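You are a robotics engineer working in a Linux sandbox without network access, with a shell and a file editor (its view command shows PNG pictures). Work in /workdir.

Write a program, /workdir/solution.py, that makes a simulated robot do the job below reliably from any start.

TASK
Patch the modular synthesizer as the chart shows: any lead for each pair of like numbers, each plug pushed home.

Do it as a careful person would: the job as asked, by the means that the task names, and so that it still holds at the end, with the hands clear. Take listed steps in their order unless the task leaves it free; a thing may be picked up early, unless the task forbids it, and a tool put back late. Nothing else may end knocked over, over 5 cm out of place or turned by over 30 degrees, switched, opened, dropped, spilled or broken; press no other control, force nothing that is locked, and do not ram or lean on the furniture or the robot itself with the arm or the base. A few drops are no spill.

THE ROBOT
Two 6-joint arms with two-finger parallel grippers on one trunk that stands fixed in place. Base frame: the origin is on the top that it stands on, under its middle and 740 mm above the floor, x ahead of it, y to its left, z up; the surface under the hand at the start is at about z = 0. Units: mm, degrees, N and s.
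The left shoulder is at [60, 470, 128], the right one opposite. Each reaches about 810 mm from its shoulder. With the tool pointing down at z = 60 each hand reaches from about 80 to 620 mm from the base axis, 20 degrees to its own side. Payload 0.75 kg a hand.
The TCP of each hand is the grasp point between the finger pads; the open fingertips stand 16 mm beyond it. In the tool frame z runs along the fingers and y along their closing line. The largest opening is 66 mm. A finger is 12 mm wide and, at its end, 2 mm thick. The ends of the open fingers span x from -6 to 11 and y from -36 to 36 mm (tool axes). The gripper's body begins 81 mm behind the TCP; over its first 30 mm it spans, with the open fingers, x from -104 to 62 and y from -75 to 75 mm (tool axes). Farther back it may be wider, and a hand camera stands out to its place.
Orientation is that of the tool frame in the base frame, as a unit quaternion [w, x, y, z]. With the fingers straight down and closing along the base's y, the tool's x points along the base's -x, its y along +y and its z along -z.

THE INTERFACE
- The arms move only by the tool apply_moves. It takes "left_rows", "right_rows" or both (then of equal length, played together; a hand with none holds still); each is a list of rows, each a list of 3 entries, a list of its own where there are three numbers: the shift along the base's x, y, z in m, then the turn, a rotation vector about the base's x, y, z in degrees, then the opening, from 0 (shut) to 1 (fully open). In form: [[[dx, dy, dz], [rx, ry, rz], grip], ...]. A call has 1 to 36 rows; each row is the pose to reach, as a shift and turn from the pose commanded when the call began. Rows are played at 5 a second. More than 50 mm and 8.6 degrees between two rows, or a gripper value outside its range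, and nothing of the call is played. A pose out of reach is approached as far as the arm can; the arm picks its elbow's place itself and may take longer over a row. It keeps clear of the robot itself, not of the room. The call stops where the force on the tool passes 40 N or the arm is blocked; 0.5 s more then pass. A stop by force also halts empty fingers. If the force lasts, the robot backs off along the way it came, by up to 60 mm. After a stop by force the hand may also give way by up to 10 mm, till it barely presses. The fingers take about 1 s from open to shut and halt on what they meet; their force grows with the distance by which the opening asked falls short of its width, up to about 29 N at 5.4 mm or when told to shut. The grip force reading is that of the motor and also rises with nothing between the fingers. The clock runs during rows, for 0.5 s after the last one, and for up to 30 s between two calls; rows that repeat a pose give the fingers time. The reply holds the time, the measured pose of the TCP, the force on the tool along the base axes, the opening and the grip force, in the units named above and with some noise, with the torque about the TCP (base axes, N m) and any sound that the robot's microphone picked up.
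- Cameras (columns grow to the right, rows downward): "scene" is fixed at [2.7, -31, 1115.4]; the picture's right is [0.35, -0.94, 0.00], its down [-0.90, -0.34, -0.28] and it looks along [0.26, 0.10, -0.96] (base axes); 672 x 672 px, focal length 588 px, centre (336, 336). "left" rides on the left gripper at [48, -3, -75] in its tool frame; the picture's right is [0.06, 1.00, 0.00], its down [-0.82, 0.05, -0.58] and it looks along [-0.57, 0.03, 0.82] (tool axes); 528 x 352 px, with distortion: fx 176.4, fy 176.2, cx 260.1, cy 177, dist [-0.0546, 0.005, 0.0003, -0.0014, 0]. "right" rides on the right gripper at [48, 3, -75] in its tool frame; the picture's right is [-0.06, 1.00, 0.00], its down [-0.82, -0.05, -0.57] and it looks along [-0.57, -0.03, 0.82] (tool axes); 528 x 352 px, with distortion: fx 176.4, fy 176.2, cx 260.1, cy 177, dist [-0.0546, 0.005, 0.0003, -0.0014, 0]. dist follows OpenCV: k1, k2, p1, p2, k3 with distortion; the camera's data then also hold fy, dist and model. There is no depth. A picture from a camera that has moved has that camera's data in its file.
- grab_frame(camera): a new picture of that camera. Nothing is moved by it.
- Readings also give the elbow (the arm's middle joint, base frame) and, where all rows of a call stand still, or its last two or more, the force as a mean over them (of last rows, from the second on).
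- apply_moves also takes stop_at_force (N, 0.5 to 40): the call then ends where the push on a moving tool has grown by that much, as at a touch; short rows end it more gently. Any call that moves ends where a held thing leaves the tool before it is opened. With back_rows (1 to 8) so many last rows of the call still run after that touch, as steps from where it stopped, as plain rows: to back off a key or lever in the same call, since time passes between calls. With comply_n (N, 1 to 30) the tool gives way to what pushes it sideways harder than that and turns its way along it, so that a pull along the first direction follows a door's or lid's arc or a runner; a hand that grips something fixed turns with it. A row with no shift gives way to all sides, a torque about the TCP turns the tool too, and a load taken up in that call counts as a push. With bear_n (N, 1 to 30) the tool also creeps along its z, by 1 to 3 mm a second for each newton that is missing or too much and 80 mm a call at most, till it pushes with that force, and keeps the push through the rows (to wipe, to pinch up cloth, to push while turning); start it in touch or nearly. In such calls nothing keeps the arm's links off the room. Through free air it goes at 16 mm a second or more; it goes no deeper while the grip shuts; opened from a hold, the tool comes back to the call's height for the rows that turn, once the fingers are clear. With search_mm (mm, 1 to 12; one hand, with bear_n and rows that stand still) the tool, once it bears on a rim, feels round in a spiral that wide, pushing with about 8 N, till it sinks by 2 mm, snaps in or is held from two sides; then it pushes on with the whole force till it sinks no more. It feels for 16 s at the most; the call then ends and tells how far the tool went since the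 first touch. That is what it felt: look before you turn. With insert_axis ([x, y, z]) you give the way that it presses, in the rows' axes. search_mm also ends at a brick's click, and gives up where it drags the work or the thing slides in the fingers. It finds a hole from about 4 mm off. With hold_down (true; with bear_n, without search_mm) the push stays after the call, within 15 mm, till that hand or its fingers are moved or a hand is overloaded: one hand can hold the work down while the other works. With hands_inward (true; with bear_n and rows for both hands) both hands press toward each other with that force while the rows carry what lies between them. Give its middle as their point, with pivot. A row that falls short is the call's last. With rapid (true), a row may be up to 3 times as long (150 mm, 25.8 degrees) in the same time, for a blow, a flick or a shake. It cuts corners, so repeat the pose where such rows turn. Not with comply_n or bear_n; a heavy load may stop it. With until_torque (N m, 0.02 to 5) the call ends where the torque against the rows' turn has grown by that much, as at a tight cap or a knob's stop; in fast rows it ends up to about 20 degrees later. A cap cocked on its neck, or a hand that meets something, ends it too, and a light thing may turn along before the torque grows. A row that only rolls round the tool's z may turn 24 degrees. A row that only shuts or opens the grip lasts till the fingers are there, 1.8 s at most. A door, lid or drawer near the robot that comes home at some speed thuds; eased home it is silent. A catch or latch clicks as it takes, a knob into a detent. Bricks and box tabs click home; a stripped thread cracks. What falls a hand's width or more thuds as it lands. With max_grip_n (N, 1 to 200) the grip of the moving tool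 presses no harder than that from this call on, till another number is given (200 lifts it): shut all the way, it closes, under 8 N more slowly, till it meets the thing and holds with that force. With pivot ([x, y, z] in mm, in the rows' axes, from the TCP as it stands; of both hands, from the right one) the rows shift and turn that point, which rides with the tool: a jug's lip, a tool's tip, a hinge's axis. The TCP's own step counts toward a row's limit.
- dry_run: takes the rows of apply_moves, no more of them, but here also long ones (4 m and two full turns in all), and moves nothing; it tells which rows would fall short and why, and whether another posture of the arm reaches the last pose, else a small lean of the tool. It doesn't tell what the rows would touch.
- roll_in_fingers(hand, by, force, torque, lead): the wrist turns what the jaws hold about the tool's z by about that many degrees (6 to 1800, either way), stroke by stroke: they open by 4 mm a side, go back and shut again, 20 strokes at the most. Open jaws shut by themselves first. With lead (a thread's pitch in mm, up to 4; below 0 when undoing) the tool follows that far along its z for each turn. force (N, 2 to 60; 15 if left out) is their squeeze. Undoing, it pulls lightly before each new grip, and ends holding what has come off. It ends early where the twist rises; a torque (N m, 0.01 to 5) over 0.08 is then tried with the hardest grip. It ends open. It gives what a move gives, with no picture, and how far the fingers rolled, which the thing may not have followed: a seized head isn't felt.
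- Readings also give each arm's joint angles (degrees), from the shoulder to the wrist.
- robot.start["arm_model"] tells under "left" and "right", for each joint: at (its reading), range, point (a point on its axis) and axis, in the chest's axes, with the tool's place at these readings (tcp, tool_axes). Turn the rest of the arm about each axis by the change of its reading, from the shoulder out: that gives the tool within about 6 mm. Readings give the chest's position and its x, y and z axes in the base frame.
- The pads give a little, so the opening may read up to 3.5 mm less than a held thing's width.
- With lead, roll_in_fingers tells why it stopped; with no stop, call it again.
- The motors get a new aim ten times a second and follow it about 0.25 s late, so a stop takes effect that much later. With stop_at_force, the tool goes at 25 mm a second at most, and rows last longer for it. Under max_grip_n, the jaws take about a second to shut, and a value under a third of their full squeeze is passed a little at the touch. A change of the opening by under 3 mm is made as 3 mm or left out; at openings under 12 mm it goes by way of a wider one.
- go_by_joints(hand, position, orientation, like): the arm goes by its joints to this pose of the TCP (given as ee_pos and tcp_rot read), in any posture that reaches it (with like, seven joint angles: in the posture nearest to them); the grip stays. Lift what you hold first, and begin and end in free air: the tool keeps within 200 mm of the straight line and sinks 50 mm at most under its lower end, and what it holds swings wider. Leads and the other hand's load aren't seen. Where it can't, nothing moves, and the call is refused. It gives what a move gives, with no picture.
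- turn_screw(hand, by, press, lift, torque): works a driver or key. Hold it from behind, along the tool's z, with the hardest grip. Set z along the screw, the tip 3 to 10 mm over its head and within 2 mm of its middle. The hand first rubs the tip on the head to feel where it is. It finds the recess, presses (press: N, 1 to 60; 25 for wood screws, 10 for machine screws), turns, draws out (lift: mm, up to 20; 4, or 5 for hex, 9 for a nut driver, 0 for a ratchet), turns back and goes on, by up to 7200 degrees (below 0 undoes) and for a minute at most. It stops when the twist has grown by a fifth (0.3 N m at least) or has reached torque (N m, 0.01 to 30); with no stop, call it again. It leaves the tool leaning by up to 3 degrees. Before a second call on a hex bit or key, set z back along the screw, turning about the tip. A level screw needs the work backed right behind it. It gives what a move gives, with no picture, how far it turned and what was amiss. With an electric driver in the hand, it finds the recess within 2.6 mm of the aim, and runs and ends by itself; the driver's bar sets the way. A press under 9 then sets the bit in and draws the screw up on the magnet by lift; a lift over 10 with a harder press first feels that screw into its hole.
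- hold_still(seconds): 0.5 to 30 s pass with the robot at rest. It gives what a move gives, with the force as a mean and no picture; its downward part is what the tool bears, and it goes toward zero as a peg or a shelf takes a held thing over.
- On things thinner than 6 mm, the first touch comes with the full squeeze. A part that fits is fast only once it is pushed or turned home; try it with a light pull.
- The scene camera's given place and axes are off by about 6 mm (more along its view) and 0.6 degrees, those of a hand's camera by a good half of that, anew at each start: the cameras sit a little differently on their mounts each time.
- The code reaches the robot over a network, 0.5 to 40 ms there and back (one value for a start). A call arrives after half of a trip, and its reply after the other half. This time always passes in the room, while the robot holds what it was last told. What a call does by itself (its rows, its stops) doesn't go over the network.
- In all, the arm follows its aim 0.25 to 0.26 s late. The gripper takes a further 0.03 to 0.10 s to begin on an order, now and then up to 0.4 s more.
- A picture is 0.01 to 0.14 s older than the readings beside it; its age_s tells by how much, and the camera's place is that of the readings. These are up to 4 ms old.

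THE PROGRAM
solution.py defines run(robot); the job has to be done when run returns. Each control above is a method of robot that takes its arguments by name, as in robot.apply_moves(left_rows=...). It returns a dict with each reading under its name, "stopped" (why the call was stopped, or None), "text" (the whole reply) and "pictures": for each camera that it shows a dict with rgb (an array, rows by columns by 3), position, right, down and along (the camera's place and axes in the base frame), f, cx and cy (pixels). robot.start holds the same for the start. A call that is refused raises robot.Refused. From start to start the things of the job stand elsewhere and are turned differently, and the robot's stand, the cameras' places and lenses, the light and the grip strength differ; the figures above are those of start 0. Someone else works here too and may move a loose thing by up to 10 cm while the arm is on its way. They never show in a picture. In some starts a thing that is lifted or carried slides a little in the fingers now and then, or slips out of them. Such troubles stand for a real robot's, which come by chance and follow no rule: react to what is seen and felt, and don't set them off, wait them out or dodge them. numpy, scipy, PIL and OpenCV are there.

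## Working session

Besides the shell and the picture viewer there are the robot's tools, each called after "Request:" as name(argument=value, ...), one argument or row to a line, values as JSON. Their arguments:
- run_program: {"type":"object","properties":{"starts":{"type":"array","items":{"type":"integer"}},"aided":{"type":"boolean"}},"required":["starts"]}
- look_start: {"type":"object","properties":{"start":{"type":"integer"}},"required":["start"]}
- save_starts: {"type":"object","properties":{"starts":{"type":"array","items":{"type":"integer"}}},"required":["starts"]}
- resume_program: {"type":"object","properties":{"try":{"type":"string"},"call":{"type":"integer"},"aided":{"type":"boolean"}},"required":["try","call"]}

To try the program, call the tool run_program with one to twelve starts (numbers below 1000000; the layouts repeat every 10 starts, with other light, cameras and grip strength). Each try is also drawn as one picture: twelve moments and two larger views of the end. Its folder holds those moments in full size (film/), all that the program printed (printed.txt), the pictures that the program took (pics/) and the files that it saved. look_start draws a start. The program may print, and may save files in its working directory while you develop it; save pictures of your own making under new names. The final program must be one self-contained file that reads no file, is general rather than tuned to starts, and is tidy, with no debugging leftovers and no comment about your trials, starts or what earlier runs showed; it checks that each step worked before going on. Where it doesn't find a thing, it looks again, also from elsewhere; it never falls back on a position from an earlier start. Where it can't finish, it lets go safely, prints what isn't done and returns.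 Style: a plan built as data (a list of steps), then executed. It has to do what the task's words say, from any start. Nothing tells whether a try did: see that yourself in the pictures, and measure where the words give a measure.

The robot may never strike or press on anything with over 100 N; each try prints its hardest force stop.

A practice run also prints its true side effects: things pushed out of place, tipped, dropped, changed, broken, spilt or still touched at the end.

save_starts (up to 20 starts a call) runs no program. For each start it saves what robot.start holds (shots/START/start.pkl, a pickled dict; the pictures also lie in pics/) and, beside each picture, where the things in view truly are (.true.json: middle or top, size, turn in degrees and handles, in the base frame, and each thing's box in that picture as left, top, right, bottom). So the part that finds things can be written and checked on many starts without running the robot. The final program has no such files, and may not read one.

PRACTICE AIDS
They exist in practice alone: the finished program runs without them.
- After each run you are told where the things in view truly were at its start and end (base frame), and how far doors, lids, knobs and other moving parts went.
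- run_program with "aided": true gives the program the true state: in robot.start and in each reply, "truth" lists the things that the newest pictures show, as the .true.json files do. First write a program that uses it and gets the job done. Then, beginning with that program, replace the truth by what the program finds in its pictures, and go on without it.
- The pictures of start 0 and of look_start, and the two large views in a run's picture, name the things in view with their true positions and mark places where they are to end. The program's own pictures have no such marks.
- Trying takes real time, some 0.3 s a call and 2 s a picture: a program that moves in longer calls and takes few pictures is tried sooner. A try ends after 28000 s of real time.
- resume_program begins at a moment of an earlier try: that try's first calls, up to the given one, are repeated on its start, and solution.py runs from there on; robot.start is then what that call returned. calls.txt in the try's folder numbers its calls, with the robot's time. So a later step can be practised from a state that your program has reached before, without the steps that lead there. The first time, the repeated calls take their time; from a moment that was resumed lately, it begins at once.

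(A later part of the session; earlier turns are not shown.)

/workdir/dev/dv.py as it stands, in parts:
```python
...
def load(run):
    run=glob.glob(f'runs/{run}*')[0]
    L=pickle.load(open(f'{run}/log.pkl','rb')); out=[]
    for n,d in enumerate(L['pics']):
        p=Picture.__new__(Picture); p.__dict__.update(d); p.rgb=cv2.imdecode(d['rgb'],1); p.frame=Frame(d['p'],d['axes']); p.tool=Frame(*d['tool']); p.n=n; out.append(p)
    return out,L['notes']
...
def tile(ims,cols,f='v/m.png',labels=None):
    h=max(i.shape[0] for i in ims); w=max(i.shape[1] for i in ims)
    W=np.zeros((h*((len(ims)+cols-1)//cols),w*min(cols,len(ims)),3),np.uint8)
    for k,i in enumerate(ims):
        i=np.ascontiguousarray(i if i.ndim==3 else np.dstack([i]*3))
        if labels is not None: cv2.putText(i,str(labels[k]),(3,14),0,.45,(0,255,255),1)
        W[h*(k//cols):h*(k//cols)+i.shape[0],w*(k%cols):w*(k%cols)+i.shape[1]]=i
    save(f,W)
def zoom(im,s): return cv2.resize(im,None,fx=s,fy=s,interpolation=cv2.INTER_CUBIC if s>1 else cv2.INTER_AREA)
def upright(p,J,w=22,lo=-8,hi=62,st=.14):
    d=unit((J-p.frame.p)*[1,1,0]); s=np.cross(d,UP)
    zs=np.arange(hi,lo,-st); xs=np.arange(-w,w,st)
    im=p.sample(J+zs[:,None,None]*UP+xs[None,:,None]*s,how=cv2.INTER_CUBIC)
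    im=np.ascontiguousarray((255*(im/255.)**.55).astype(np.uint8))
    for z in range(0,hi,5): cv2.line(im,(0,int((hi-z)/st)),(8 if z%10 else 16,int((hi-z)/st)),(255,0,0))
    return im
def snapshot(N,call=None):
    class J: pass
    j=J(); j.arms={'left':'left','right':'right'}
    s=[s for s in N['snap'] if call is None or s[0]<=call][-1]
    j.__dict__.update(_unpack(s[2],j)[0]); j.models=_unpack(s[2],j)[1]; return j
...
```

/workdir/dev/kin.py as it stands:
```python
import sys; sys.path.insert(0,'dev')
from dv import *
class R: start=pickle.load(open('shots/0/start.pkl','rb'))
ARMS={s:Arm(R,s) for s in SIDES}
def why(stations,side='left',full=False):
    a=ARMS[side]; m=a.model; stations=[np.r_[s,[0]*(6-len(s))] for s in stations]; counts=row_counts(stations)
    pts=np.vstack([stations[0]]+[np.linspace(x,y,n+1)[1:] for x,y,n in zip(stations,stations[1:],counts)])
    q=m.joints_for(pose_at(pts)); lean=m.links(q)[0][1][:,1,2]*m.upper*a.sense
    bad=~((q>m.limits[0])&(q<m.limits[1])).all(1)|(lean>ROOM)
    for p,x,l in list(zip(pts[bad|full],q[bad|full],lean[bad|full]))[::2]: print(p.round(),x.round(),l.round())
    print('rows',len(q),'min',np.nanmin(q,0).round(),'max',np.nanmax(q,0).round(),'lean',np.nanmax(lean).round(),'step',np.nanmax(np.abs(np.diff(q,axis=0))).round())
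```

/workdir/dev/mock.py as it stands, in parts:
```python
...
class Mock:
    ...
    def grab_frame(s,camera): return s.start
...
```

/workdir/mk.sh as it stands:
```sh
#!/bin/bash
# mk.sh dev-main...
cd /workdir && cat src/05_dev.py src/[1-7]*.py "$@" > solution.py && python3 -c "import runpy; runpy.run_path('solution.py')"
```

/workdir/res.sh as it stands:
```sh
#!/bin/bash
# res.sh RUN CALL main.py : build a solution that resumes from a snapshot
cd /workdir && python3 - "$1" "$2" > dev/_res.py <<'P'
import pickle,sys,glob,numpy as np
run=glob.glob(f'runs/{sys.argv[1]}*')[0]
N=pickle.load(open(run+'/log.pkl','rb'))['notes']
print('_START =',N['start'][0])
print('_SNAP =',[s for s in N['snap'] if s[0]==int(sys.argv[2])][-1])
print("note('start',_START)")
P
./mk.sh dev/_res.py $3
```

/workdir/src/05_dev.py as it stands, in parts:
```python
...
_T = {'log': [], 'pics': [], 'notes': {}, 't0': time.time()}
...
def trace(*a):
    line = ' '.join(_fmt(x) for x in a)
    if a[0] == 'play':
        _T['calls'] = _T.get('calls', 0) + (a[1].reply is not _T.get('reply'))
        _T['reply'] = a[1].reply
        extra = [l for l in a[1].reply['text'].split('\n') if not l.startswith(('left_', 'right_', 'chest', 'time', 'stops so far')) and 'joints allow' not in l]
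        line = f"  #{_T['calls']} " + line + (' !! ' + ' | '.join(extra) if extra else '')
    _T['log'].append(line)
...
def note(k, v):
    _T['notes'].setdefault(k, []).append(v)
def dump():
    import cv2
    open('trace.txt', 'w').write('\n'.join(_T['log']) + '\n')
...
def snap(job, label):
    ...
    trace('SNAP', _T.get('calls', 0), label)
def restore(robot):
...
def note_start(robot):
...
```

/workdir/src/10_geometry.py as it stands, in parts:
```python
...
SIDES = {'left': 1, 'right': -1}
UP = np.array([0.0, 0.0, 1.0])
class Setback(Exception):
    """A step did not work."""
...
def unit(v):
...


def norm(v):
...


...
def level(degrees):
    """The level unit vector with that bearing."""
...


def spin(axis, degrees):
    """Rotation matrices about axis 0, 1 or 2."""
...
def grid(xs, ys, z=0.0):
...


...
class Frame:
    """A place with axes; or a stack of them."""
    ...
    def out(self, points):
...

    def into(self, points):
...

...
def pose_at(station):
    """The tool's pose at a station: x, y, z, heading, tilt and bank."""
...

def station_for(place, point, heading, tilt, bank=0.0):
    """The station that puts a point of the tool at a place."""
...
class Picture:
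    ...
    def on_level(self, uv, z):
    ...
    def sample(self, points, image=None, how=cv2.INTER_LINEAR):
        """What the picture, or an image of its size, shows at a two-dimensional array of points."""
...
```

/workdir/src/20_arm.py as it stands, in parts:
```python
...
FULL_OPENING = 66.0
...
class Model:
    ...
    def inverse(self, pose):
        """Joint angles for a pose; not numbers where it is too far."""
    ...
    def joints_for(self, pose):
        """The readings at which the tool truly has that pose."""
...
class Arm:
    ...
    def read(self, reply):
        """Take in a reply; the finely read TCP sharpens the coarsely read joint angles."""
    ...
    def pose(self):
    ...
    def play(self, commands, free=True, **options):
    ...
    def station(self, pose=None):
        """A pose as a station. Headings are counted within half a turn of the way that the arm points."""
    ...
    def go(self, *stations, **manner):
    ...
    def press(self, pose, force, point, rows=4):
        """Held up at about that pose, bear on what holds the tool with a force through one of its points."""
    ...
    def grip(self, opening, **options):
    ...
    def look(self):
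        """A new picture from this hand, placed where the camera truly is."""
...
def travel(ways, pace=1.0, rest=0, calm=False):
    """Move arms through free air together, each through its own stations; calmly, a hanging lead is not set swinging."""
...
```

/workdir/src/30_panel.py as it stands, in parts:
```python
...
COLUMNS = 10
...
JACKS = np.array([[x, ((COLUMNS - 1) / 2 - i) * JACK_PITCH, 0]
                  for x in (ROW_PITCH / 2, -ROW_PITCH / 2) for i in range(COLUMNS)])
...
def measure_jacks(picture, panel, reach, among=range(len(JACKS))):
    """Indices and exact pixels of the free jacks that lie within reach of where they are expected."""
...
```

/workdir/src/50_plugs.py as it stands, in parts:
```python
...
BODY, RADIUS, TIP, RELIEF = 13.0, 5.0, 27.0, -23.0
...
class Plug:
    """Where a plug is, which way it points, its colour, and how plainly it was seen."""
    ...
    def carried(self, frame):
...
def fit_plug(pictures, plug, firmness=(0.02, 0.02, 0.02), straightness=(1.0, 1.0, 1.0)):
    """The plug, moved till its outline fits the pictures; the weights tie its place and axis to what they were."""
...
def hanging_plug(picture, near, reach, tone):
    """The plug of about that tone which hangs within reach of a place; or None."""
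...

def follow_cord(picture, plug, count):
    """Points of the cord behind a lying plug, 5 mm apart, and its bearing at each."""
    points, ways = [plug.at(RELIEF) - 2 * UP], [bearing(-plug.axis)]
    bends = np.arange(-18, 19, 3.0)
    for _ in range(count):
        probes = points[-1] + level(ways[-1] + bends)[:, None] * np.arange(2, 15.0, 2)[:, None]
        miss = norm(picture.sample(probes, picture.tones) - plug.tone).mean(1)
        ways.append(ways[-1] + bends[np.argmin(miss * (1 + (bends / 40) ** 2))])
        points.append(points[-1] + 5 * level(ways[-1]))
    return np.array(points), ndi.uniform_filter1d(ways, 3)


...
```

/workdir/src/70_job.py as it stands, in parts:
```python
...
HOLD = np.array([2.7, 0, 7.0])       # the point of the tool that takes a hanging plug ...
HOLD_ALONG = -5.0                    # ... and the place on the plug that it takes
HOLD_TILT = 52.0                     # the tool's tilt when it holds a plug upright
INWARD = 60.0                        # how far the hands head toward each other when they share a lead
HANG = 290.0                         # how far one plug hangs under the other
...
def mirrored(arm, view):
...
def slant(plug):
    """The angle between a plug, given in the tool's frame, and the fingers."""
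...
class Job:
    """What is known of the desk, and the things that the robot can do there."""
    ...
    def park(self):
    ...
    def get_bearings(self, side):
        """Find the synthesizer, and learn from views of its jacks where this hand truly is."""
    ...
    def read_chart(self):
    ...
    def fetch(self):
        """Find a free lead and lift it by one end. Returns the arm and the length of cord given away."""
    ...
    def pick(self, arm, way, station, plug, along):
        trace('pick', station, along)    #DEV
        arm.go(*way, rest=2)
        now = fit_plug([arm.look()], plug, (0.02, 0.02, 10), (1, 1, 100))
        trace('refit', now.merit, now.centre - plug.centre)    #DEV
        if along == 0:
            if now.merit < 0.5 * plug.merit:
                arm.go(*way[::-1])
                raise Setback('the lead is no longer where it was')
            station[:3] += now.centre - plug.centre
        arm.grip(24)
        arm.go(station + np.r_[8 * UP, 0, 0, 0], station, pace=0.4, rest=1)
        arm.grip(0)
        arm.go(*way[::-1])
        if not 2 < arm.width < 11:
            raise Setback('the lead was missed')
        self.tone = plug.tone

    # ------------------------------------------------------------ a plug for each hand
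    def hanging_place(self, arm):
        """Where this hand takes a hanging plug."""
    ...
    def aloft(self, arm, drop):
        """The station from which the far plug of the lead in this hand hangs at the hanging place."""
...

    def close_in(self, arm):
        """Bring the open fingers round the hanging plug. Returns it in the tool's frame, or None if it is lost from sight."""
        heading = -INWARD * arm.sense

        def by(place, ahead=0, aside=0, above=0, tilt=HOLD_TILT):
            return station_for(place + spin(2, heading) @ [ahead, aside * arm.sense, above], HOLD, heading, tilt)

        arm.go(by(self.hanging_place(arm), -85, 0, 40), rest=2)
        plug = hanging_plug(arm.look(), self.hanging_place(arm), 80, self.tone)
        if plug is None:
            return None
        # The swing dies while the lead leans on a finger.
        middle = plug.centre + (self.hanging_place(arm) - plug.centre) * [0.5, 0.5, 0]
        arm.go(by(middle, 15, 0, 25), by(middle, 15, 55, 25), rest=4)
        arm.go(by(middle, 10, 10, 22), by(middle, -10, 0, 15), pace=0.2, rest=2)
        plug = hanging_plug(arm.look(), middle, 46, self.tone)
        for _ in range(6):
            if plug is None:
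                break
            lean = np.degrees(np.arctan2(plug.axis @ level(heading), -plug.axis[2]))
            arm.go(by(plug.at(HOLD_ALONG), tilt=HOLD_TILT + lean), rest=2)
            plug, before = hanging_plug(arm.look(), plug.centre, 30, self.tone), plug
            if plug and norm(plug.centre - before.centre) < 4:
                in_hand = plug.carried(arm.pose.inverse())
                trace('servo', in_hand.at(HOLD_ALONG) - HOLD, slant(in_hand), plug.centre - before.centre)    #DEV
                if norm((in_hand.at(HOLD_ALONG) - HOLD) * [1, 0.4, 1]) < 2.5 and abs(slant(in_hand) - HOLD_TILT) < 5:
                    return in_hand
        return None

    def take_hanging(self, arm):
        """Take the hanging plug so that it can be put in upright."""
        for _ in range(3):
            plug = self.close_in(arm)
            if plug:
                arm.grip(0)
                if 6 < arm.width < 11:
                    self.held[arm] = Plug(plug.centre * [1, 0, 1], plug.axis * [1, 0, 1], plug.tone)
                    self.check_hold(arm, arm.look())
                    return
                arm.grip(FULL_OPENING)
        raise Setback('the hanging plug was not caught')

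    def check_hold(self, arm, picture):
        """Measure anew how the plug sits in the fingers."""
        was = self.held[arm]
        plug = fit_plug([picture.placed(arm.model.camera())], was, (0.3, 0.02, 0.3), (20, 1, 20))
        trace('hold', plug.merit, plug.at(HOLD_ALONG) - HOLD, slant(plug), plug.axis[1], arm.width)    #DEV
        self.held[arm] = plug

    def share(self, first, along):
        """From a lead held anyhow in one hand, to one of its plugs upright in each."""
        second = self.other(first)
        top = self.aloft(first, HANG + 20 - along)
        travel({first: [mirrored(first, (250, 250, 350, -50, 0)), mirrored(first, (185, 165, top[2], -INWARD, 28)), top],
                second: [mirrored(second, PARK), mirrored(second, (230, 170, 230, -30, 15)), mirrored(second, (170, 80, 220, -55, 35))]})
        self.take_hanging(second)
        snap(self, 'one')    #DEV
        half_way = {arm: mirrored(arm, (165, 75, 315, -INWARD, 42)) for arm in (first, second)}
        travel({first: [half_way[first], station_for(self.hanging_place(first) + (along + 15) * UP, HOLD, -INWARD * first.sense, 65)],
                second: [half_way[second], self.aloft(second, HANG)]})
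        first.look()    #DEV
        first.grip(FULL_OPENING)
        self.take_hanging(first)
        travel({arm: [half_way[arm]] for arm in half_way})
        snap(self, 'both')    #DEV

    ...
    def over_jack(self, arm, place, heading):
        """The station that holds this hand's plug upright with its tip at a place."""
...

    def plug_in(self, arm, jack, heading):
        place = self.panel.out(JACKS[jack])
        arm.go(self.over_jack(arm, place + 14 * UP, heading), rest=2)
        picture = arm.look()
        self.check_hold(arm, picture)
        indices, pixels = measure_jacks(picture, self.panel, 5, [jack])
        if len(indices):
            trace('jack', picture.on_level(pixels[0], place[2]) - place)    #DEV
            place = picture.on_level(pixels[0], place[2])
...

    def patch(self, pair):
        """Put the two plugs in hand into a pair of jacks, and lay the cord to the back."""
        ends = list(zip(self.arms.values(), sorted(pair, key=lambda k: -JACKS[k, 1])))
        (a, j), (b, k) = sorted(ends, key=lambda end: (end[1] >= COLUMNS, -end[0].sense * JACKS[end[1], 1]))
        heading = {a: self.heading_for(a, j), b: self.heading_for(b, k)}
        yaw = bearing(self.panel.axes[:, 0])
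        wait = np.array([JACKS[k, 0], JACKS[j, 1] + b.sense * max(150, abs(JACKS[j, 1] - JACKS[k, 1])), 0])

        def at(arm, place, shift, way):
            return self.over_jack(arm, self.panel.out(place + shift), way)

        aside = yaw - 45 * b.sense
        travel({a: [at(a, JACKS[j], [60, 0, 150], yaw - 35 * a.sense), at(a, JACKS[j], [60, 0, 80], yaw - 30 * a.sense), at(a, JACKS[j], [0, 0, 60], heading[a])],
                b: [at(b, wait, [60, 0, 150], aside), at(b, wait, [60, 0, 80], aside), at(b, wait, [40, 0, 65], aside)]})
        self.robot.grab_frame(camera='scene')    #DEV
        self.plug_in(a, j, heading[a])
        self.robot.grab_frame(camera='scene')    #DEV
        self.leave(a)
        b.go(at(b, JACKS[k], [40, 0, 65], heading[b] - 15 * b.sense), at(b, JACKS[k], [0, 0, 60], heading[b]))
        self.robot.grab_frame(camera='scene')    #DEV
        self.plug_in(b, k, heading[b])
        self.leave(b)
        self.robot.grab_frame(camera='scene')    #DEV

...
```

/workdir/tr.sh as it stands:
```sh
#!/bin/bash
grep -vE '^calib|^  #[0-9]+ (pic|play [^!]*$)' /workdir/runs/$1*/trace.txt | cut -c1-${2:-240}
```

View /workdir/v/m.png

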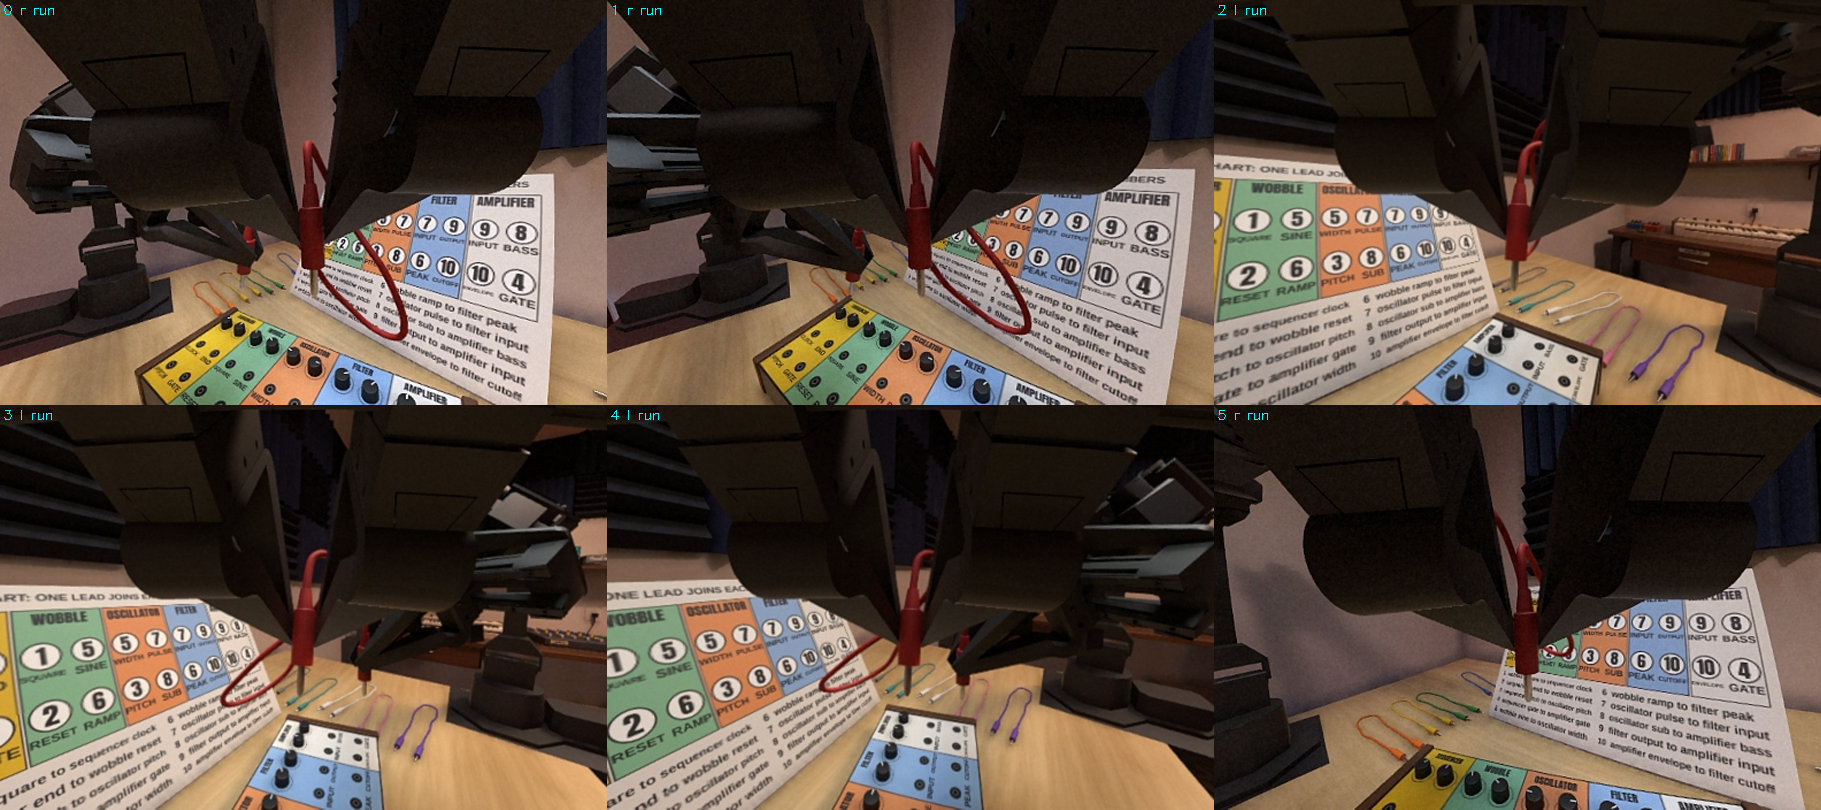

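```bash
cd /workdir && python3 - <<'E'
s=open('src/50_plugs.py').read()
s=s.replace('''def follow_cord''','''def common_axis(views):
    """The axis of a hanging plug from views (camera's place, plug), each of which shows only its lean to the side."""
    normals = np.array([unit(np.cross(plug.centre - eye, plug.axis)) for eye, plug in views])
    lean = np.linalg.solve(normals[:, :2].T @ normals[:, :2] + 0.005 * np.eye(2), normals[:, :2].T @ normals[:, 2])
    return unit(np.r_[lean, -1])


def follow_cord''')
open('src/50_plugs.py','w').write(s)

s=open('src/70_job.py').read()
a=s.index('    def close_in'); b=s.index('    def check_hold')
s=s[:a]+'''    def close_in(self, arm):
        """Bring the open fingers round the hanging plug. Returns it in the tool's frame."""
        heading, views = -INWARD * arm.sense, []

        def by(place, ahead=0, aside=0, above=0, swing=0):
            way = heading - swing * arm.sense
            return station_for(place + spin(2, way) @ [ahead, aside * arm.sense, above], HOLD, way, HOLD_TILT)

        def see(near, reach):
            picture = arm.look()
            seen = hanging_plug(picture, near, reach, self.tone)
            if seen is None:
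                raise Setback('no plug is seen hanging')
            views.append((picture.frame.p, seen))
            return seen

        arm.go(by(self.hanging_place(arm), -85, 0, 40), rest=2)
        plug = see(self.hanging_place(arm), 80)
        # The swing dies while the lead leans on a finger.
        middle = plug.centre + (self.hanging_place(arm) - plug.centre) * [0.5, 0.5, 0]
        arm.go(by(middle, 15, 0, 25), by(middle, 15, 55, 25), rest=4)
        arm.go(by(middle, 10, 10, 22), by(middle, -10, 0, 15), pace=0.2, rest=2)
        plug = see(middle, 46)
        arm.go(by(plug.centre, 0, 0, 10, swing=40), rest=2)
        plug = see(plug.centre, 30)
        plug.axis = common_axis(views[1:])
        for _ in range(6):
            x, y, z = plug.axis @ spin(2, heading)
            tilt, bank = HOLD_TILT + np.degrees(np.arcsin(x)), np.degrees(np.arctan2(y, -z))
            arm.go(station_for(plug.at(HOLD_ALONG), HOLD, heading, np.clip(tilt, 46, 75), np.clip(bank, -15, 15)), rest=2)
            plug, before = see(plug.centre, 30), plug
            plug.axis = common_axis(views[2:])
            in_hand = plug.carried(arm.pose.inverse())
            trace('servo', in_hand.at(HOLD_ALONG) - HOLD, slant(in_hand), plug.centre - before.centre, np.degrees(plug.axis @ spin(2, heading))[:2])    #DEV
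            if norm(plug.centre - before.centre) < 4 and norm((in_hand.at(HOLD_ALONG) - HOLD) * [1, 0.4, 1]) < 2.5:
                return in_hand
        raise Setback('the hanging plug does not come to rest')

    def take_hanging(self, arm):
        """Take the hanging plug so that it can be put in upright."""
        for _ in range(4):
            try:
                plug = self.close_in(arm)
            except Setback as e:
                trace('setback', e)    #DEV
                continue
            arm.grip(0)
            if slant(plug) > 58:
                # A kink in the cord tilts the plug; bent the other way, it will hang straighter.
                arm.go(station_for(arm.pose.out(plug.at(-35)), plug.at(-35), -INWARD * arm.sense, slant(plug) + 10))
            elif 6 < arm.width < 11:
                self.held[arm] = Plug(plug.centre * [1, 0, 1], plug.axis * [1, 0, 1], plug.tone)
                self.check_hold(arm, arm.look())
                return
            arm.grip(FULL_OPENING)
        raise Setback('the hanging plug was not caught')

'''+s[b:]
s=s.replace("was, (0.3, 0.02, 0.3), (20, 1, 20))","was, (0.3, 0.02, 0.3), (100, 1, 100))")
s=s.replace("plug.axis[1], arm.width)    #DEV","plug.axis[1], arm.width, truly(plug.carried(arm.pose)))    #DEV")
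s=s.replace("HOLD, -INWARD * first.sense, 65)]","HOLD, -INWARD * first.sense, min(self.pinch_slant, 88))]")
s=s.replace("        self.tone = plug.tone\n","        self.tone, self.pinch_slant = plug.tone, 90 + station[4]\n")
s=s.replace("if not 2 < arm.width < 11:","if along == 0 and not 4 < arm.width < 11:")
a=s.index('    def plug_in'); b=s.index('    def patch')
s=s[:a]+'''    def feel_for_jack(self, arm, place, heading):
        """Dip the plug at the likeliest spot, again and again, till its tip sinks in."""
        frame, tip = Frame(place, spin(2, heading)), self.held[arm].at(TIP)
        spots = grid(np.arange(-8, 8.1, 0.5), np.arange(-4, 4.1, 0.5))
        chance, drift = (1 + norm(spots / [3.0, 1.5, 1]) ** 2) ** -2.5, np.zeros(3)

        def at(spot, height):
            return self.over_jack(arm, frame.out(np.r_[spot[:2], height]), heading)

        for _ in range(14):
            aim = spots.reshape(-1, 3)[ndi.gaussian_filter(chance, 2).argmax()] - drift
            arm.go(at(frame.into(arm.pose.out(tip)), 6), at(aim, 6), at(aim, 4), at(aim, 2), at(aim, -2), at(aim, -6), rest=1)
            if frame.into(arm.pose.out(tip))[2] > -4.2 and arm.force[2] < 4.5:
                arm.go(at(aim, -7), rest=1)
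            landed = frame.into(arm.pose.out(tip))
            trace('peck', aim[:2], landed, arm.force)    #DEV
            if landed[2] < -4.2:
                return
            chance *= 1 - 0.9 * np.exp(-(norm((spots - landed)[..., :2]) / 1.4) ** 4)
            drift += 0.3 * ((landed - aim) * [1, 1, 0] - drift)
        raise Setback('the plug does not find its jack')

    def plug_in(self, arm, jack, heading):
        place = self.panel.out(JACKS[jack])
        arm.go(self.over_jack(arm, place + (12 if jack < COLUMNS else 9) * UP, heading), rest=2)
        picture = arm.look()
        self.check_hold(arm, picture)
        note('hover', (picture.n, jack, self.held[arm].centre, self.held[arm].axis))    #DEV
        indices, pixels = measure_jacks(picture, self.panel, 5, [jack])
        if len(indices):
            trace('jack', picture.on_level(pixels[0], place[2]) - place)    #DEV
            place += 0.7 * (picture.on_level(pixels[0], place[2]) - place)
        tip = self.held[arm].at(TIP)
        self.feel_for_jack(arm, place, heading)
        axes, sideways = arm.pose.axes, np.zeros(3)
        for force in (12, 20, 26, 30, 33, 35, 35):
            arm.press(Frame(arm.pose.out(HOLD) - axes @ HOLD, axes), sideways - force * UP, self.held[arm].at(BODY))
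            sideways += 0.5 * arm.force * [1, 1, 0]
            trace('push', force, (arm.pose.out(tip) - place) @ spin(2, heading), arm.force, arm.reply.get('heard'), truly(self.held[arm].carried(arm.pose), arm))    #DEV
            if 'snap' in arm.reply.get('heard', ''):
                break
        arm.press(arm.pose, np.zeros(3), HOLD, rows=2)
        arm.grip(22)
        del self.held[arm]
        arm.go(arm.station() + np.r_[20 * UP - 25 * level(heading), 0, 0, 0], rest=1)
        picture = arm.look()
        note('seated', (picture.n, jack))    #DEV
        plug = fit_plug([picture], Plug(place + 13 * UP, -UP), (1, 1, 0.02), (20, 20, 20))
        trace('seated', jack, plug.merit, plug.centre - place, truly(plug))    #DEV
        self.seated.add(jack)

'''+s[b:]
s=s.replace("self.robot.grab_frame(camera='scene')    #DEV","scene(self)    #DEV")
s=s.replace("""        self.plug_in(a, j, heading[a])
        scene(self)    #DEV
""","""        self.plug_in(a, j, heading[a])
""").replace("""        scene(self)    #DEV
        self.plug_in(b""","""        self.plug_in(b""").replace("""        scene(self)    #DEV
        self.plug_in(a""","""        self.plug_in(a""")
s=s.replace("        first.look()    #DEV\n","")
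open('src/70_job.py','w').write(s)
E
cat >> src/05_dev.py <<'E'
def scene(job):
    job.robot.grab_frame(camera='scene'); _T['calls'] += 1
def truly(plug, arm=None):
    import numpy as np
    truth = arm.reply.get('truth') if arm else _T.get('truth')
    near = [t for t in truth or [] if 'plug' in t['name'] and np.linalg.norm(t['centre'] - plug.at(2)) < 20]
    return 'T ' + ' '.join(f"{t['name'][:3]} {np.round(t['centre'] - plug.at(2)).astype(int).tolist()} z{t['centre'][2]:.0f} tilt {t.get('tilt')}/{np.degrees(np.arccos(-plug.axis[2])):.0f}" for t in near) if near else ''
E
cat > dev/p11.py <<'E'

def run(robot):
    try:
        if '_SNAP' in globals(): job=restore(robot)
        else:
            note_start(robot)
            job=Job(robot); job.park()
            for s in SIDES: job.get_bearings(s)
            job.read_chart(); snap(job,'chart')
        for pair in [p for p in job.pairs if p[0] not in job.seated][:4]:
            if len(job.held)<2: job.share(*job.fetch())
            job.patch(pair); snap(job,'done')
    except Setback as e: trace('SETBACK',e); print(e)
    finally: dump()
E
./mk.sh dev/p11.py; python3 - <<'E'
import sys; sys.path.insert(0,'dev')
from kin import *
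why([(165,75,315,-60,42),(162,-44,175,-60,88),(122,24,200,-60,52),(165,-50,157,-60,52),(165,-50,170,-100,52),(165,-50,157,-60,46,15),(165,-50,157,-60,75,-15),(165,-50,157,-60,75,15),(165,-50,157,-60,46,-15)])
for t in (46,52,60,68,75):
  for b in (-15,0,15): print(t,b,ARMS['left'].model.joints_for(pose_at([165,-50,157,-60,t,b])).round())
E
```

```text
rows 51 min [  70.  -14.   97. -141.   12.  -69.] max [ 93.  15. 123.  53.  57. 164.] lean 76.0 step 33.0
46 -15 [ 80.  10. 105. -15.  19.  39.]
46 0 [ 85.  12. 101. -38.  30.  52.]
46 15 [ 90.  15.  97. -50.  42.  54.]
52 -15 [ 82.   9. 109. -42.  12.  66.]
52 0 [ 86.  11. 105. -55.  25.  69.]
52 15 [ 90.  14. 102. -63.  37.  66.]
60 -15 [  83.    9.  114. -102.   13.  127.]
60 0 [ 87.  10. 111. -86.  23. 100.]
60 15 [ 91.  13. 108. -83.  34.  86.]
68 -15 [  85.   10.  117. -129.   23.  155.]
68 0 [  88.   11.  115. -113.   28.  127.]
68 15 [  91.   13.  113. -105.   35.  107.]
75 -15 [  87.   13.  120. -138.   34.  164.]
75 0 [  89.   13.  118. -128.   36.  142.]
75 15 [  90.   14.  117. -121.   40.  123.]
```

```bash
cd /workdir && sed -i 's/np.clip(bank, -15, 15)/np.clip(bank, -8, 8)/' src/70_job.py && ./mk.sh dev/p11.py
```

```text
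(no output)
```

Request:
run_program(
  starts=[0,1,3,6],
  aided=true,
)

```text
start 0: the program ran to its end; ended at 196 s after 131 calls; force stops 0; side effects: wj red lead is still touched; picture: runs/027_start0/film.png
truly, at the start (base frame, mm): red patch lead middle [206.0, 391.0, 4.0]; red plug middle [173.0, 282.0, 5.0], turned 168.0 degrees; red plug middle [206.0, 285.0, 5.0], turned 167.0 degrees; orange patch lead middle [245.0, 397.0, 2.0]; orange plug middle [247.0, 290.0, 5.0], turned 39.0 degrees; orange plug middle [277.0, 289.0, 5.0], turned -178.0 degrees; yellow patch lead middle [315.0, 416.0, 2.0]; yellow plug middle [311.0, 306.0, 5.0], turned 21.0 degrees; yellow plug middle [343.0, 310.0, 5.0], turned 36.0 degrees; green patch lead middle [374.0, 411.0, 2.0]; green plug middle [371.0, 301.0, 5.0], turned 160.0 degrees; green plug middle [404.0, 305.0, 5.0], turned 172.0 degrees; blue patch lead middle [512.0, 447.0, 2.0]; blue plug middle [474.0, 344.0, 5.0], turned 74.0 degrees; blue plug middle [507.0, 337.0, 5.0], turned 14.0 degrees; purple patch lead middle [209.0, -331.0, 2.0]
truly, at the end (base frame, mm): red patch lead middle [169.0, -80.0, 338.0]; red plug middle [176.0, -70.0, 152.0], turned -19.0 degrees; red plug middle [139.0, -100.0, 440.0], turned -59.0 degrees; orange patch lead middle [245.0, 397.0, 2.0]; orange plug middle [247.0, 290.0, 5.0], turned 148.0 degrees; orange plug middle [277.0, 289.0, 5.0], turned 156.0 degrees; yellow patch lead middle [315.0, 416.0, 2.0]; yellow plug middle [311.0, 306.0, 5.0], turned 21.0 degrees; yellow plug middle [343.0, 310.0, 5.0], turned 36.0 degrees; green patch lead middle [374.0, 411.0, 2.0]; green plug middle [371.0, 301.0, 5.0], turned 160.0 degrees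; green plug middle [404.0, 305.0, 5.0], turned 172.0 degrees; blue patch lead middle [512.0, 447.0, 2.0]; blue plug middle [474.0, 344.0, 5.0], turned 74.0 degrees; blue plug middle [507.0, 337.0, 5.0], turned 14.0 degrees; purple patch lead middle [209.0, -331.0, 2.0]
the hanging plug was not caught

start 1: the program ran to its end; ended at 130 s after 84 calls; force stops 0; side effects: wj red lead is still touched; picture: runs/027_start1/film.png
truly, at the start (base frame, mm): red patch lead middle [284.0, 354.0, -1.0]; red plug middle [252.0, 249.0, 2.0], turned 145.0 degrees; red plug middle [285.0, 244.0, 2.0], turned 15.0 degrees; orange patch lead middle [352.0, 374.0, -1.0]; orange plug middle [327.0, 266.0, 2.0], turned 10.0 degrees; orange plug middle [360.0, 264.0, 2.0], turned 25.0 degrees; yellow patch lead middle [398.0, 331.0, -1.0]; yellow plug middle [390.0, 221.0, 2.0], turned 19.0 degrees; yellow plug middle [423.0, 223.0, 2.0], turned 34.0 degrees; green patch lead middle [485.0, 343.0, -1.0]; green plug middle [462.0, 235.0, 2.0], turned 155.0 degrees; green plug middle [495.0, 233.0, 2.0], turned 158.0 degrees; blue patch lead middle [601.0, 336.0, -1.0]; blue plug middle [573.0, 230.0, 2.0], turned 80.0 degrees; blue plug middle [605.0, 226.0, 2.0], turned 19.0 degrees; purple patch lead middle [261.0, -398.0, 0.0]
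truly, at the end (base frame, mm): red patch lead middle [165.0, 49.0, 331.0]; red plug middle [128.0, 98.0, 456.0], turned 111.0 degrees; red plug middle [157.0, 37.0, 140.0], turned -60.0 degrees; orange patch lead middle [352.0, 374.0, -1.0]; orange plug middle [327.0, 266.0, 2.0], turned 10.0 degrees; orange plug middle [360.0, 264.0, 2.0], turned 25.0 degrees; yellow patch lead middle [398.0, 331.0, -1.0]; yellow plug middle [390.0, 221.0, 2.0], turned 19.0 degrees; yellow plug middle [423.0, 223.0, 2.0], turned 34.0 degrees; green patch lead middle [485.0, 343.0, -1.0]; green plug middle [462.0, 235.0, 2.0], turned 155.0 degrees; green plug middle [495.0, 233.0, 2.0], turned 158.0 degrees; blue patch lead middle [601.0, 336.0, -1.0]; blue plug middle [573.0, 230.0, 2.0], turned 80.0 degrees; blue plug middle [605.0, 226.0, 2.0], turned 19.0 degrees; purple patch lead middle [261.0, -398.0, 0.0]
the hanging plug was not caught

start 3: the program ran to its end; ended at 128 s after 84 calls; force stops 0; side effects: wj red lead is still touched; picture: runs/027_start3/film.png
truly, at the start (base frame, mm): red patch lead middle [154.0, 302.0, -3.0]; red plug middle [82.0, 218.0, 0.0], turned 121.0 degrees; red plug middle [110.0, 200.0, 0.0], turned -9.0 degrees; orange patch lead middle [278.0, 376.0, -3.0]; orange plug middle [273.0, 266.0, 0.0], turned 21.0 degrees; orange plug middle [306.0, 269.0, 0.0], turned 35.0 degrees; yellow patch lead middle [373.0, 409.0, -3.0]; yellow plug middle [348.0, 301.0, 0.0], turned 11.0 degrees; yellow plug middle [381.0, 299.0, 0.0], turned 25.0 degrees; green patch lead middle [435.0, 364.0, -3.0]; green plug middle [422.0, 255.0, 0.0], turned 161.0 degrees; green plug middle [455.0, 256.0, 0.0], turned 163.0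 degrees; blue patch lead middle [523.0, 398.0, -3.0]; blue plug middle [489.0, 293.0, 0.0], turned 77.0 degrees; blue plug middle [522.0, 288.0, 0.0], turned 17.0 degrees; purple patch lead middle [104.0, -288.0, -3.0]
truly, at the end (base frame, mm): red patch lead middle [174.0, 46.0, 331.0]; red plug middle [137.0, 96.0, 456.0], turned 115.0 degrees; red plug middle [166.0, 35.0, 140.0], turned -69.0 degrees; orange patch lead middle [278.0, 376.0, -3.0]; orange plug middle [273.0, 266.0, 0.0], turned 21.0 degrees; orange plug middle [306.0, 269.0, 0.0], turned 35.0 degrees; yellow patch lead middle [373.0, 409.0, -3.0]; yellow plug middle [381.0, 299.0, 0.0], turned 25.0 degrees; green patch lead middle [435.0, 364.0, -3.0]; green plug middle [422.0, 255.0, 0.0], turned 161.0 degrees; blue patch lead middle [523.0, 398.0, -3.0]; blue plug middle [489.0, 293.0, 0.0], turned 77.0 degrees; blue plug middle [522.0, 288.0, 0.0], turned 17.0 degrees; purple patch lead middle [104.0, -288.0, -3.0]; pink patch lead middle [236.0, -338.0, -3.0]; pink plug middle [224.0, -229.0, 0.0], turned 34.0 degrees
the hanging plug was not caught

start 6: the program ran to its end; ended at 130 s after 84 calls; force stops 0; side effects: wj red lead is still touched; picture: runs/027_start6/film.png
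truly, at the start (base frame, mm): red patch lead middle [136.0, 235.0, -1.0]; red plug middle [103.0, 130.0, 2.0], turned 144.0 degrees; red plug middle [136.0, 125.0, 2.0], turned 14.0 degrees; orange patch lead middle [284.0, 380.0, -1.0]; orange plug middle [247.0, 276.0, 2.0], turned 4.0 degrees; orange plug middle [279.0, 270.0, 2.0], turned 18.0 degrees; yellow patch lead middle [340.0, 403.0, -1.0]; yellow plug middle [322.0, 294.0, 2.0], turned 14.0 degrees; yellow plug middle [355.0, 294.0, 2.0], turned 29.0 degrees; green patch lead middle [399.0, 391.0, -1.0]; green plug middle [389.0, 281.0, 2.0], turned 161.0 degrees; green plug middle [422.0, 283.0, 2.0], turned 165.0 degrees; blue patch lead middle [466.0, 437.0, -1.0]; blue plug middle [470.0, 327.0, 2.0], turned 97.0 degrees; blue plug middle [503.0, 333.0, 2.0], turned 36.0 degrees; purple patch lead middle [187.0, -247.0, -1.0]
truly, at the end (base frame, mm): red patch lead middle [181.0, 46.0, 331.0]; red plug middle [143.0, 98.0, 455.0], turned 129.0 degrees; red plug middle [171.0, 37.0, 140.0], turned -77.0 degrees; orange patch lead middle [284.0, 380.0, -1.0]; orange plug middle [247.0, 276.0, 2.0], turned 4.0 degrees; yellow patch lead middle [340.0, 403.0, -1.0]; green patch lead middle [399.0, 391.0, -1.0]; green plug middle [422.0, 283.0, 2.0], turned 165.0 degrees; blue patch lead middle [466.0, 437.0, -1.0]; blue plug middle [470.0, 327.0, 2.0], turned 97.0 degrees; blue plug middle [503.0, 333.0, 2.0], turned 36.0 degrees; purple patch lead middle [187.0, -247.0, -1.0]; pink patch lead middle [353.0, -348.0, 0.0]; pink plug middle [310.0, -247.0, 2.0], turned 16.0 degrees; pink plug middle [329.0, -243.0, 2.0], turned 18.0 degrees; white patch lead middle [384.0, -336.0, 0.0]
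the hanging plug was not caught
```

```bash
cd /workdir; ./tr.sh 027_start0 200 | grep -v '^hanging'
```

```text
glyphs 0.98 0.03
SNAP 52 chart
plugs [173.68, 286.07, 0.8] [207.48, 289.13, 0.79]
pick [174.25, 288.71, 16.38, 77.8, 0.0, 0.0] 0
refit 0.76 [-0.12, 0.37, 0.0]
servo [-1.44, 1.09, 4.47] 51.62 [0.67, 3.84, -1.54] [-0.64, 2.33]
servo [0.8, 0.04, -0.46] 52.27 [-0.14, -0.41, 0.3] [-0.78, 2.23]
hold 0.67 [0.24, 0.36, -1.05] 52.26 0.01 9.10 T red [1, -2, -3] z147 tilt 3/3
SNAP 75 one
servo [2.34, -0.63, -1.12] 59.52 [-2.42, 2.23, -0.94] [-13.12, -19.79]
servo [-3.53, -0.24, 2.92] 59.79 [3.17, -3.75, 0.92] [-13.37, -19.65]
servo [0.6, 1.68, 1.38] 59.85 [0.08, -0.66, -0.41] [-13.07, -19.81]
servo [-0.22, -2.82, 1.05] 66.41 [-0.84, -2.42, -0.88] [-19.58, -17.59]
servo [-0.79, -0.77, 1.91] 59.63 [0.24, -2.26, -0.44] [-13.21, -19.53]
servo [-1.67, -1.24, 3.14] 62.06 [0.53, -4.01, -1.82] [-15.56, -19.66]
servo [1.82, -0.04, -0.62] 62.34 [-0.94, 1.37, 0.14] [-15.59, -19.64]
SETBACK the hanging plug was not caught
```

```bash
cd /workdir && ./tr.sh 027_start1 200 | head -14; ./tr.sh 027_start3 200 | grep -E "^(hang|setb|no r)" | head -4;  ./tr.sh 027_start6 200 | grep -E "^(hang|setb|no r)" | head -4; python3 - <<'E'
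import sys; sys.path.insert(0,'dev')
from dv import *
ims=[]
P,N=load('027_start0'); S=[p for p in P if p.who=='see']; ims+=[S[i].rgb[::-1,::-1] for i in (5,6,7)]
for s in (1,3,6):
    P,N=load(f'027_start{s}'); S=[p for p in P if p.who=='see']; ims+=[p.rgb[::-1,::-1] for p in S[:1]]
tile([zoom(i,1.15) for i in ims],3)
E
```

```text
glyphs 0.97 0.03
SNAP 54 chart
plugs [262.23, 250.68, 0.78] [295.27, 245.55, 0.73]
pick [262.68, 253.34, 12.08, 80.21, 0.0, 0.0] 0
refit 0.73 [-1.21, 0.61, 0.0]
hanging 0.80 0.83 [11.86, 41.99, -18.22]
hanging 0.79 0.80 [4.98, -42.74, 10.26]
no route right [[165.82, 57.93, 152.79, 59.62, 51.45, -0.63], [176.58, 24.45, 161.57, 100.0, 52.0, 0.0]]
setback the right arm does not reach
hanging 0.74 0.77 [16.27, 4.46, -17.87]
hanging 0.74 0.74 [-1.94, -12.03, 8.67]
no route right [[168.26, 39.12, 156.24, 60.02, 51.91, -0.07], [171.86, 36.4, 160.32, 100.0, 52.0, 0.0]]
setback the right arm does not reach
hanging 0.76 0.78 [16.54, 4.35, -17.9]
hanging 0.57 0.60 [-9.1, 4.87, -5.44]
hanging 0.80 0.80 [6.39, -16.53, -2.54]
no route right [[153.69, 39.82, 166.71, 60.16, 52.26, 0.14], [167.51, 32.11, 158.4, 100.0, 52.0, 0.0]]
setback the right arm does not reach
hanging 0.50 0.53 [-13.67, 2.84, -13.24]
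hanging 0.73 0.74 [11.21, -11.29, 3.26]
no route right [[150.78, 37.56, 160.6, 60.06, 51.72, 0.04], [170.05, 36.34, 160.27, 100.0, 52.0, 0.0]]
setback the right arm does not reach
```

View /workdir/v/m.png

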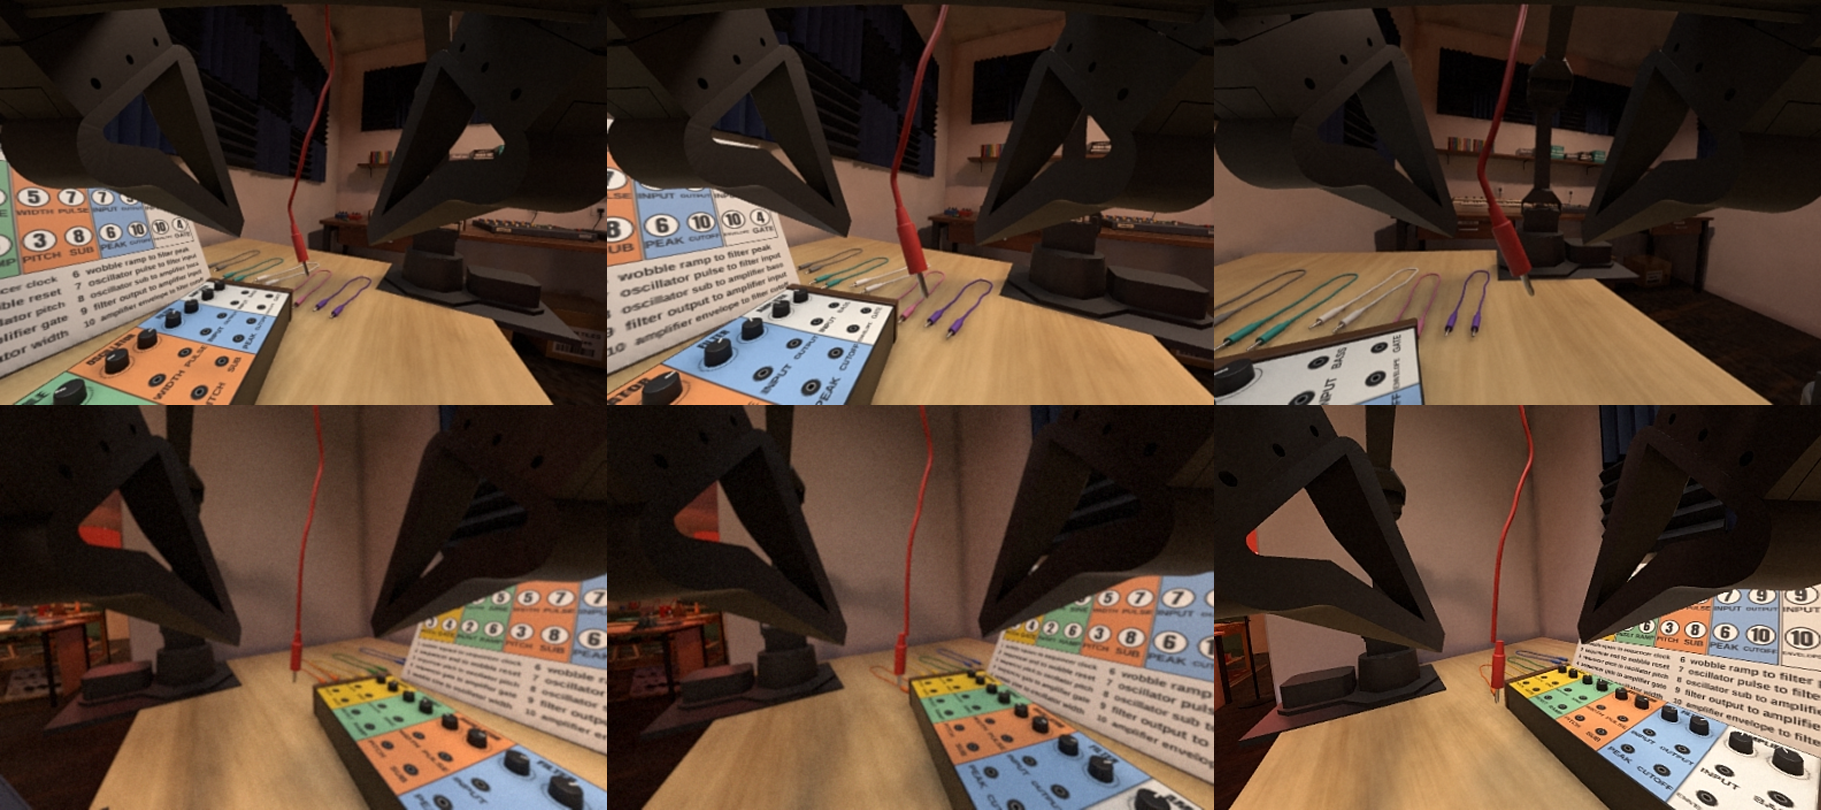

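```bash
cd /workdir && python3 - <<'E'
import sys; sys.path.insert(0,'dev')
from dv import *
ims=[]
for s in (0,1,3,6):
    P,N=load(f'027_start{s}'); j=snapshot(N); p=[p for p in P if p.who=='fetch'][0]
    ims.append(p.sample(grid(np.arange(400,60,-.75),np.arange(490,150,-.75),j.panel.p[2]-49)))
tile(ims,4)
E
```

```text
(no output)
```

View /workdir/v/m.png

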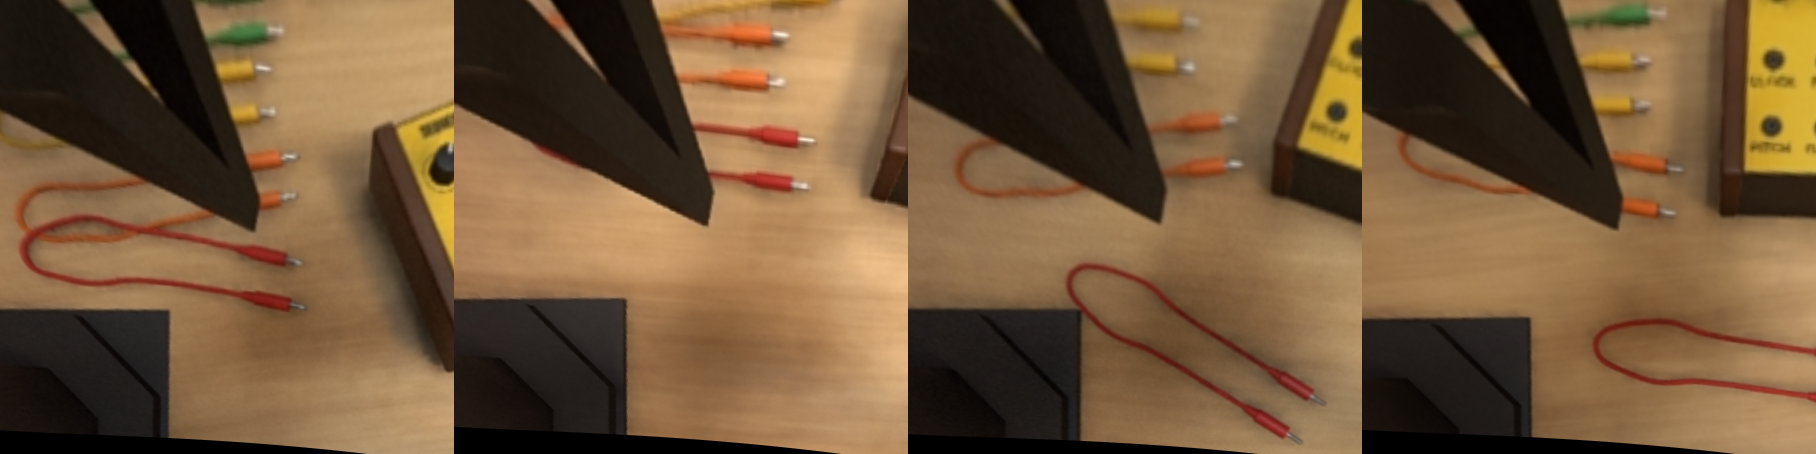

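```bash
cd /workdir && cat > dev/p17.py <<'E'

def run(robot):
    try:
        job=restore(robot); self=job
        first,second=job.arms['left'],job.arms['right']
        def T(l): trace(l,[(t['centre'],t['tilt']) for t in first.reply['truth'] if 'red plug' in t['name']],first.force,second.force)
        half_way = {arm: mirrored(arm, (165, 75, 315, -INWARD, 42)) for arm in (first, second)}
        place=self.hanging_place(first)+[-10,-25,0]
        travel({first: [half_way[first], station_for(place+15*UP, HOLD, -INWARD, 88)], second: [half_way[second], self.aloft(second, HANG)]})
        for d in (15,30,40,50,60):
            second.go(self.aloft(second,HANG+d),rest=2); first.read(second.reply); T(d); first.look(); second.look()
        second.go(self.aloft(second,HANG+35),rest=2)
        first.grip(66)
        for i in range(3): first.play([first.command]*5); T('free')
        first.look()
    except Setback as e: trace('SETBACK',e); print(e)
    finally: dump()
E
./res.sh 027_start0 75 dev/p17.py
```

```text
(no output)
```

Request:
resume_program(
  try="027_start0",
  call=75,
  aided=true,
)

```text
start 0: the program ran to its end; ended at 121 s after 10 calls; force stops 0; side effects: wj red lead is still touched; wj red lead is still touched; picture: runs/028_start0/film.png
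truly, at the start (base frame, mm): red patch lead middle [206.0, 391.0, 4.0]; red plug middle [173.0, 282.0, 5.0], turned 168.0 degrees; red plug middle [206.0, 285.0, 5.0], turned 167.0 degrees; orange patch lead middle [245.0, 397.0, 2.0]; orange plug middle [247.0, 290.0, 5.0], turned 39.0 degrees; orange plug middle [277.0, 289.0, 5.0], turned -178.0 degrees; yellow patch lead middle [315.0, 416.0, 2.0]; yellow plug middle [311.0, 306.0, 5.0], turned 21.0 degrees; yellow plug middle [343.0, 310.0, 5.0], turned 36.0 degrees; green patch lead middle [374.0, 411.0, 2.0]; green plug middle [371.0, 301.0, 5.0], turned 160.0 degrees; green plug middle [404.0, 305.0, 5.0], turned 172.0 degrees; blue patch lead middle [512.0, 447.0, 2.0]; blue plug middle [474.0, 344.0, 5.0], turned 74.0 degrees; blue plug middle [507.0, 337.0, 5.0], turned 14.0 degrees; purple patch lead middle [209.0, -331.0, 2.0]
truly, at the end (base frame, mm): red patch lead middle [157.0, -82.0, 359.0]; red plug middle [159.0, -82.0, 164.0], turned 111.0 degrees; red plug middle [138.0, -98.0, 478.0], turned -58.0 degrees; orange patch lead middle [245.0, 397.0, 2.0]; orange plug middle [247.0, 290.0, 5.0], turned 148.0 degrees; orange plug middle [277.0, 289.0, 5.0], turned 156.0 degrees; yellow patch lead middle [315.0, 416.0, 2.0]; yellow plug middle [311.0, 306.0, 5.0], turned 21.0 degrees; yellow plug middle [343.0, 310.0, 5.0], turned 36.0 degrees; green patch lead middle [374.0, 411.0, 2.0]; green plug middle [371.0, 301.0, 5.0], turned 160.0 degrees; green plug middle [404.0, 305.0, 5.0], turned 172.0 degrees; blue patch lead middle [512.0, 447.0, 2.0]; blue plug middle [474.0, 344.0, 5.0], turned 74.0 degrees; blue plug middle [507.0, 337.0, 5.0], turned 14.0 degrees; pink patch lead middle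 [297.0, -315.0, 2.0]
the right arm does not reach
```

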